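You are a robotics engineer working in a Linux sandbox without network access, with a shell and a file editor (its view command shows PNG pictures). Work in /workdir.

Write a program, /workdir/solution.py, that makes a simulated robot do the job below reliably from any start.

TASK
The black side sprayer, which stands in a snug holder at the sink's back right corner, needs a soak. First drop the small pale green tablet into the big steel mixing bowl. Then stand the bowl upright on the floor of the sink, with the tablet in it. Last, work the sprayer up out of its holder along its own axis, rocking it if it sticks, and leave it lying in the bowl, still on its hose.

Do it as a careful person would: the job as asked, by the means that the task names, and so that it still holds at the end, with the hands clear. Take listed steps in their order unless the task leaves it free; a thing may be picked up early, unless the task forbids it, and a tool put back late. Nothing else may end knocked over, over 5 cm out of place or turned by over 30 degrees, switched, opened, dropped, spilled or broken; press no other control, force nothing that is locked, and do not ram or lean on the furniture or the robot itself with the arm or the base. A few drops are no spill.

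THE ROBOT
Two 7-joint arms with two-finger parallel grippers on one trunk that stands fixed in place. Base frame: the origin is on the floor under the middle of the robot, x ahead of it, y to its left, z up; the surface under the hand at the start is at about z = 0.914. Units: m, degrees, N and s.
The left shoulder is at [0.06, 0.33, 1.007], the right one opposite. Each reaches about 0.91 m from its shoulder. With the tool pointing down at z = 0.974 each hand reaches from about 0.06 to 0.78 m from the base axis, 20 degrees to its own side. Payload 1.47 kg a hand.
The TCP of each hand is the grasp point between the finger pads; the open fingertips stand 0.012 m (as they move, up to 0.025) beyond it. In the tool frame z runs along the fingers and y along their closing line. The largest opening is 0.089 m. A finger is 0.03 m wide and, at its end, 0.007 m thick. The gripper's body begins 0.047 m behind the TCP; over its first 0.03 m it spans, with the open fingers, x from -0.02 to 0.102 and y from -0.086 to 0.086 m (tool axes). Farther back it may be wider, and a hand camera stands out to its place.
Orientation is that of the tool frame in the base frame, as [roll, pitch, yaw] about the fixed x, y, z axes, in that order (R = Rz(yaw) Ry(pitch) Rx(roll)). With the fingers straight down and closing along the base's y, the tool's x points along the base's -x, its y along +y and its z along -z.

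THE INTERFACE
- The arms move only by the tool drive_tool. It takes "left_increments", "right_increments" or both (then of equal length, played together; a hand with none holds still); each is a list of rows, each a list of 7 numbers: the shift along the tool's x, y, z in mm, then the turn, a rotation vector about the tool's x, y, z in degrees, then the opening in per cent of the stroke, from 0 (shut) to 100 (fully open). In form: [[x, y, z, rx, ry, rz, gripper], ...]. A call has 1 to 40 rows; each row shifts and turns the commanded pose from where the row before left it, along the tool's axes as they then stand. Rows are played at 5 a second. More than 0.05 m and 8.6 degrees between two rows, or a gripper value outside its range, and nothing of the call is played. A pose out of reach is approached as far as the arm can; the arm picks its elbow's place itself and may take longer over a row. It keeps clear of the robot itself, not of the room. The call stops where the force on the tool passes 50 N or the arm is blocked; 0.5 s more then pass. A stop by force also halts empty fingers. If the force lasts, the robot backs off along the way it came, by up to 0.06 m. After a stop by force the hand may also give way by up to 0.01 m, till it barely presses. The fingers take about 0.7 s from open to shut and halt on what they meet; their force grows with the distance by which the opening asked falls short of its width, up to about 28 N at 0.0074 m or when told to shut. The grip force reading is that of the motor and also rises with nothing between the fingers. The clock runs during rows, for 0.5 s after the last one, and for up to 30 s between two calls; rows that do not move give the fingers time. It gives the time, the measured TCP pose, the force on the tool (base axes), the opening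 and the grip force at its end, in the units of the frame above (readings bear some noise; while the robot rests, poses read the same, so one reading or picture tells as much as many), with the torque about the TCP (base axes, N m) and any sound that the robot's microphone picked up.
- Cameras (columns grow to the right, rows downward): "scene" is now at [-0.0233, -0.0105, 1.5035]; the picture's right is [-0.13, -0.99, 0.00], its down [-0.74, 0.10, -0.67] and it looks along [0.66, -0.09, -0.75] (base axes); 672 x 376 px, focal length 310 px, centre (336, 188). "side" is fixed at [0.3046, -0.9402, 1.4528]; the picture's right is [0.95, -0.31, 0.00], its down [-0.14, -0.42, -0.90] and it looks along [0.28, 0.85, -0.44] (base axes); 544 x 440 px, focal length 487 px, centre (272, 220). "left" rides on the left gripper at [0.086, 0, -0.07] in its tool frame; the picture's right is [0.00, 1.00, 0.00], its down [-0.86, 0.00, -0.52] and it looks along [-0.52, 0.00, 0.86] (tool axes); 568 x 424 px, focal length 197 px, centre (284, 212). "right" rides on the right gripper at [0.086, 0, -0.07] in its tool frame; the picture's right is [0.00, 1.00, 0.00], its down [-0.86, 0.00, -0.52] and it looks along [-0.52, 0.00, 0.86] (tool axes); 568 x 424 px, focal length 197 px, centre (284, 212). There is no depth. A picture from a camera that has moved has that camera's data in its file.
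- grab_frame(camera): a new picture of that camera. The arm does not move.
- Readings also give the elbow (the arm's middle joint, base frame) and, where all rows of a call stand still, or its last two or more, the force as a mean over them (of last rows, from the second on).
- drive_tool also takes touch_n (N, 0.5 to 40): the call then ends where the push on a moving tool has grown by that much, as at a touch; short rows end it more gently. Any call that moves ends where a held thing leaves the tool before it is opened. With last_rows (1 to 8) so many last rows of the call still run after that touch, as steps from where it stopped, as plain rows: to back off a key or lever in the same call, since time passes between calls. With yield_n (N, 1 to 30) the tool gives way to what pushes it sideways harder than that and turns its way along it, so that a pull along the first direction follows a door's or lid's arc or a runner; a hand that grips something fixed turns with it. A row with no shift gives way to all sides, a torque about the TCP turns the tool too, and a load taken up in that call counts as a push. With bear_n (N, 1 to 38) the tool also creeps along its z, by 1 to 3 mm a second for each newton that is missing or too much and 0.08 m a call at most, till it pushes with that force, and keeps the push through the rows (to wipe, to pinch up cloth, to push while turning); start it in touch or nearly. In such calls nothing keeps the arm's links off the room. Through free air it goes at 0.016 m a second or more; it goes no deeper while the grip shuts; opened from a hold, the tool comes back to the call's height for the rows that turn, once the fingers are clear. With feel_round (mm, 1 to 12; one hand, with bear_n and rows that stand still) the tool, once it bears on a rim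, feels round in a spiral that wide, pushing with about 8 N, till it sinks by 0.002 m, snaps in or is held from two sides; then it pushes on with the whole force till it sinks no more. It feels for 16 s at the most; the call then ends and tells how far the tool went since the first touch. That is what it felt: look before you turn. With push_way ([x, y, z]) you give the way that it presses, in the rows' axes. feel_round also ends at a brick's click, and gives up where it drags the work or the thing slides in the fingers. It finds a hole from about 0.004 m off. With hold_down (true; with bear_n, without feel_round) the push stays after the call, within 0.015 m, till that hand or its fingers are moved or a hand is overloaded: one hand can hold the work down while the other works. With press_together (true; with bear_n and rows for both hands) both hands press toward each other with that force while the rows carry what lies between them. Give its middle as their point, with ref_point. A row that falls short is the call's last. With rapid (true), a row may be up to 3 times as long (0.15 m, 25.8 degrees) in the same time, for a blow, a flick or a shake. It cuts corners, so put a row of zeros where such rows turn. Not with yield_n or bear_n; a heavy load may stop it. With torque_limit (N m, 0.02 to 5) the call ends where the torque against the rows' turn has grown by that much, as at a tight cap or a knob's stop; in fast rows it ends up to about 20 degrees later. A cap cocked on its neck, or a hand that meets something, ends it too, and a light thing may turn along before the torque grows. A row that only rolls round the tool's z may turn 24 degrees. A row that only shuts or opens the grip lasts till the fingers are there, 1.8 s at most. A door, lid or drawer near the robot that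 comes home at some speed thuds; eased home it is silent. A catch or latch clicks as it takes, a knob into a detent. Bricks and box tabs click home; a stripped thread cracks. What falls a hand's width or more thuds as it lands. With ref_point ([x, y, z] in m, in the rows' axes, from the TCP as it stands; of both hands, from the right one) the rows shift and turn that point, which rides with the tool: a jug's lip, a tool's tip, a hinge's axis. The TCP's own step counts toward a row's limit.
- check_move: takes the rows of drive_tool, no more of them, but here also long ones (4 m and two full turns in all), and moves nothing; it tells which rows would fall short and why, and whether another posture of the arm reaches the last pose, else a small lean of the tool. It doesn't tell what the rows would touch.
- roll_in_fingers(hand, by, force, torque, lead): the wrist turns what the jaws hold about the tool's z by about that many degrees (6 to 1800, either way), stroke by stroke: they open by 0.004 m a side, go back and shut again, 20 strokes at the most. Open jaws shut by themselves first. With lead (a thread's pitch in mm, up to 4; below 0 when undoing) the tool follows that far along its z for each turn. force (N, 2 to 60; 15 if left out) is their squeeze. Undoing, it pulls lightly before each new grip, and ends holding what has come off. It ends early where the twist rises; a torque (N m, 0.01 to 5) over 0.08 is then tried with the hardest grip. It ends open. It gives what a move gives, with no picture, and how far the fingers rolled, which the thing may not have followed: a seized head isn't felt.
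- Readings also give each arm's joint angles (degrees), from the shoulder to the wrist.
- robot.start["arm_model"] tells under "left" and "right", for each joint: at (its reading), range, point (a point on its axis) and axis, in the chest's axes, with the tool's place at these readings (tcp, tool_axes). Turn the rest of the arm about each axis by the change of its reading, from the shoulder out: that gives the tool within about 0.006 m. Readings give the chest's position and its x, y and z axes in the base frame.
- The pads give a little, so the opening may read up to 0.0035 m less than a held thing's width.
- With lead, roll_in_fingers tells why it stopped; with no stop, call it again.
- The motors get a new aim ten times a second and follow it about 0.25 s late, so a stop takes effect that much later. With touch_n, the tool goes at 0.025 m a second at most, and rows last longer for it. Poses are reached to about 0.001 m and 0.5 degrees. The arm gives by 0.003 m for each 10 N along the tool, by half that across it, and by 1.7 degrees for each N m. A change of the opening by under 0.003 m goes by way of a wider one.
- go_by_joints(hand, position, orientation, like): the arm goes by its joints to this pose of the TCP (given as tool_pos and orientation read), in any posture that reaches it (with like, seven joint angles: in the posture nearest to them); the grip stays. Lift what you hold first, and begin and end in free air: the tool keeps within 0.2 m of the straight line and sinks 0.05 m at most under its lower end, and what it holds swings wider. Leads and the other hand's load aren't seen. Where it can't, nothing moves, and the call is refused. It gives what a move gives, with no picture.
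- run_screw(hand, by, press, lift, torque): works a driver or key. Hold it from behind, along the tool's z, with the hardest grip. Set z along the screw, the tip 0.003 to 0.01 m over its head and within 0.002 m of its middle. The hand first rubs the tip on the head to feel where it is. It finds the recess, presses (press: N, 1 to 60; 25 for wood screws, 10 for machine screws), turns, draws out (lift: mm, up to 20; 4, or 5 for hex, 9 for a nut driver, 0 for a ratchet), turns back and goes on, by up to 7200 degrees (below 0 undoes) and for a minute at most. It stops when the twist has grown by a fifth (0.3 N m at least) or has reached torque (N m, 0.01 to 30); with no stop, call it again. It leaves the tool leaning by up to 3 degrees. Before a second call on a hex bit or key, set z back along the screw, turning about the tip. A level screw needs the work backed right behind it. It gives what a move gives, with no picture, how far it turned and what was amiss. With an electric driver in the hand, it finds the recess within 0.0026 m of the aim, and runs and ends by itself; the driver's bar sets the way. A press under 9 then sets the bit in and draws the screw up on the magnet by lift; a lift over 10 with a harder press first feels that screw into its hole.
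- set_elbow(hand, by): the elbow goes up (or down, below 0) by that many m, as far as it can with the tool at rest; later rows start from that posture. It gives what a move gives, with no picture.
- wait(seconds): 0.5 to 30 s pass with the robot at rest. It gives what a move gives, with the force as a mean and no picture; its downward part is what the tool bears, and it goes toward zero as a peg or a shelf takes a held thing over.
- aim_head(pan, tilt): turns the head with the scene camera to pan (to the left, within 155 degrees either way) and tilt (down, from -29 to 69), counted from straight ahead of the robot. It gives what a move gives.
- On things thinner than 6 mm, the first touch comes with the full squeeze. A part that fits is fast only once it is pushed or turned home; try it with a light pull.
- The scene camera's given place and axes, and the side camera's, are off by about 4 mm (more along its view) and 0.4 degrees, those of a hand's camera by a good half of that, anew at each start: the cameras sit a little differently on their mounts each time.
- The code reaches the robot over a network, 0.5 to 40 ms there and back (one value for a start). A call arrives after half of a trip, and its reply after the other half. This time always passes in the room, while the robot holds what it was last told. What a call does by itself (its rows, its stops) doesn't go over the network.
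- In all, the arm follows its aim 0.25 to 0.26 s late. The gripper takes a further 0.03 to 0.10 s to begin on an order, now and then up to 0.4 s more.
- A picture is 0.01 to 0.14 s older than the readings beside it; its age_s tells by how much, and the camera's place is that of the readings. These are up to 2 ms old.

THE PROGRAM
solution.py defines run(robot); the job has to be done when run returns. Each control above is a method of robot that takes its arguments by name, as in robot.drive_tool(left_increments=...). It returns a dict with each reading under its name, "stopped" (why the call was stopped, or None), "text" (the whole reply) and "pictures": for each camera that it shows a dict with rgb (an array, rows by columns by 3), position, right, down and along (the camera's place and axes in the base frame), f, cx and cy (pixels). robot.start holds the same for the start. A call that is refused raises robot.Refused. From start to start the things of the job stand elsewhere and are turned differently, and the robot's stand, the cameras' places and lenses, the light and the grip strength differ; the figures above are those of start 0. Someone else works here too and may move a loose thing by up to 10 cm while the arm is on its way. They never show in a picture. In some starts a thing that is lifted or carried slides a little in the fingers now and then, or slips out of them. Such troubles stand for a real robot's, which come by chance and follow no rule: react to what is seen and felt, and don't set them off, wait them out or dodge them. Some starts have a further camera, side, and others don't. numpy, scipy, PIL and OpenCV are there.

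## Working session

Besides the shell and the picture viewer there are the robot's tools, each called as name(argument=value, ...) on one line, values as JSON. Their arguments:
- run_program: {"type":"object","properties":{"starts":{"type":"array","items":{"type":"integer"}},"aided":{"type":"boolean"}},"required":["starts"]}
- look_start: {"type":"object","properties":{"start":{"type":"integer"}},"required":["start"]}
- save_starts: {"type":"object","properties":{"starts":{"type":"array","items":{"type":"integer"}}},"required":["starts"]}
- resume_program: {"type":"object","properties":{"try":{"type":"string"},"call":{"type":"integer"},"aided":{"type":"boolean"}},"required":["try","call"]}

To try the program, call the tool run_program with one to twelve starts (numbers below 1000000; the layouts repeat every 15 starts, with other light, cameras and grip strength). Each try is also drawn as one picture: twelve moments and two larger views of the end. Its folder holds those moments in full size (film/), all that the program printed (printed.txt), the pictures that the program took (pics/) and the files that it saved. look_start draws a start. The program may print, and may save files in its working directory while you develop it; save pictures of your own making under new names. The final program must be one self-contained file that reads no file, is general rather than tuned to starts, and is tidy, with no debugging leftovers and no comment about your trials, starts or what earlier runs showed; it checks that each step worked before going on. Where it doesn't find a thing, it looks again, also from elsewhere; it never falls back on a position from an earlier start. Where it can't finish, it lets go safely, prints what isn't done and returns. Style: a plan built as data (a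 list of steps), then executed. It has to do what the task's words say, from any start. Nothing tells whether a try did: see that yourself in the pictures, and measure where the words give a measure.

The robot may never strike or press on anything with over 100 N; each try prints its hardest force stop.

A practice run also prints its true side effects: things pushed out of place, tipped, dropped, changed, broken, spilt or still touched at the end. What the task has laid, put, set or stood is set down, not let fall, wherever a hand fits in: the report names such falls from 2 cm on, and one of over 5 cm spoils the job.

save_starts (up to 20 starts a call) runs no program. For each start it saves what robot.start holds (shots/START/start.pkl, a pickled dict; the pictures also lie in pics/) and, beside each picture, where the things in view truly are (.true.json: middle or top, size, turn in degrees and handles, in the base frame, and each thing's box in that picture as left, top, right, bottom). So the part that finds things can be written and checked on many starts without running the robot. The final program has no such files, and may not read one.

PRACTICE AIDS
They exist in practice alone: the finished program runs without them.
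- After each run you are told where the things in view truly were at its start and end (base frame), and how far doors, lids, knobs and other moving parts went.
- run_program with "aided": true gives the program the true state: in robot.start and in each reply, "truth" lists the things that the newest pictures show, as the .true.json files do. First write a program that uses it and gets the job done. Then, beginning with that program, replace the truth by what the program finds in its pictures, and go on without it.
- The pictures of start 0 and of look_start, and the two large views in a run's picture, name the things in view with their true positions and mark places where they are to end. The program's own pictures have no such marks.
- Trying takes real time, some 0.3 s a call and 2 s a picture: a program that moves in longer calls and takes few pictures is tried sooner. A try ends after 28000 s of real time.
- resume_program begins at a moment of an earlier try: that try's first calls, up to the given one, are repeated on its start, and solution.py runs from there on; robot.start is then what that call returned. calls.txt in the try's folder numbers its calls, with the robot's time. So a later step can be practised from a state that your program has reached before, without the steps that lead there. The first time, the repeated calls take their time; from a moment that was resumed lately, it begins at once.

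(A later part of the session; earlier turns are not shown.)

View /tmp/ends50.png

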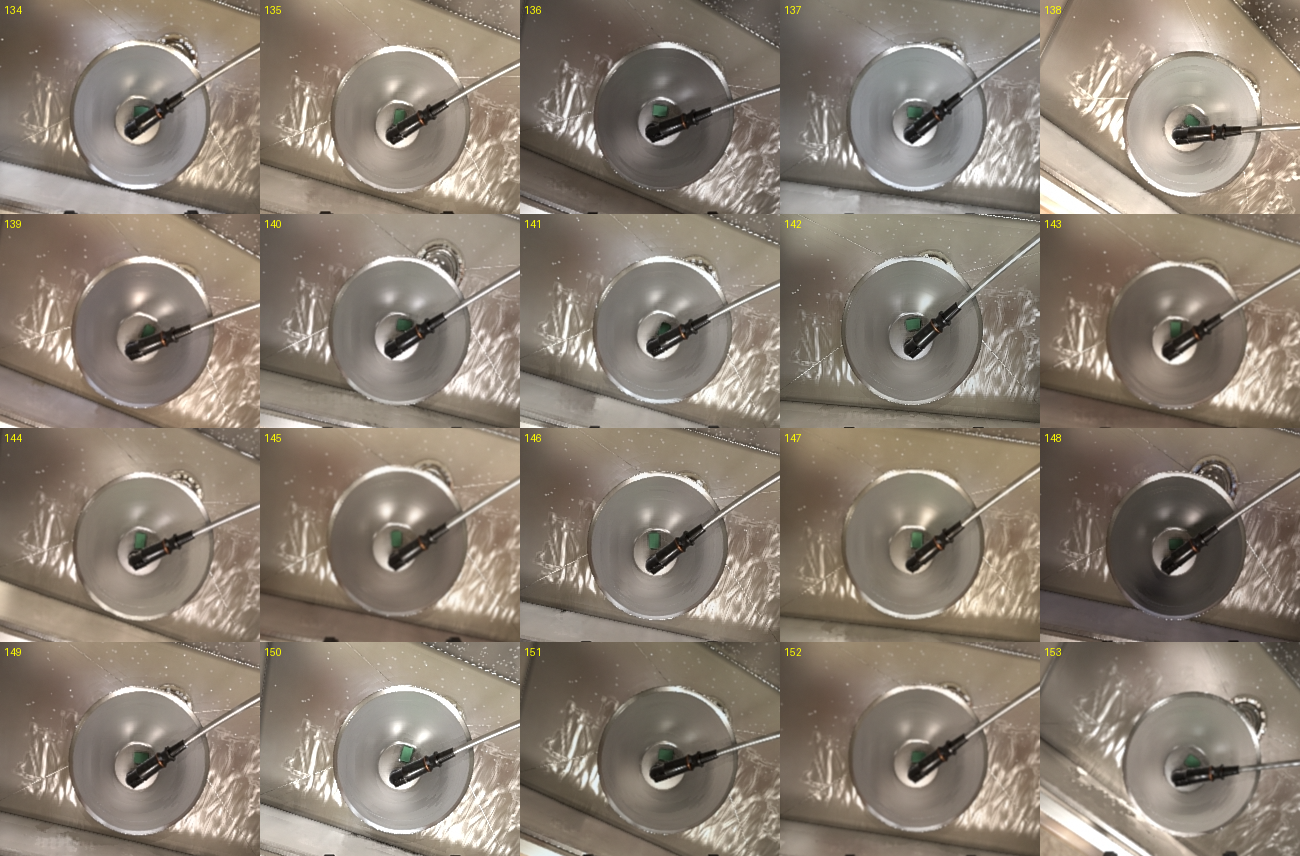

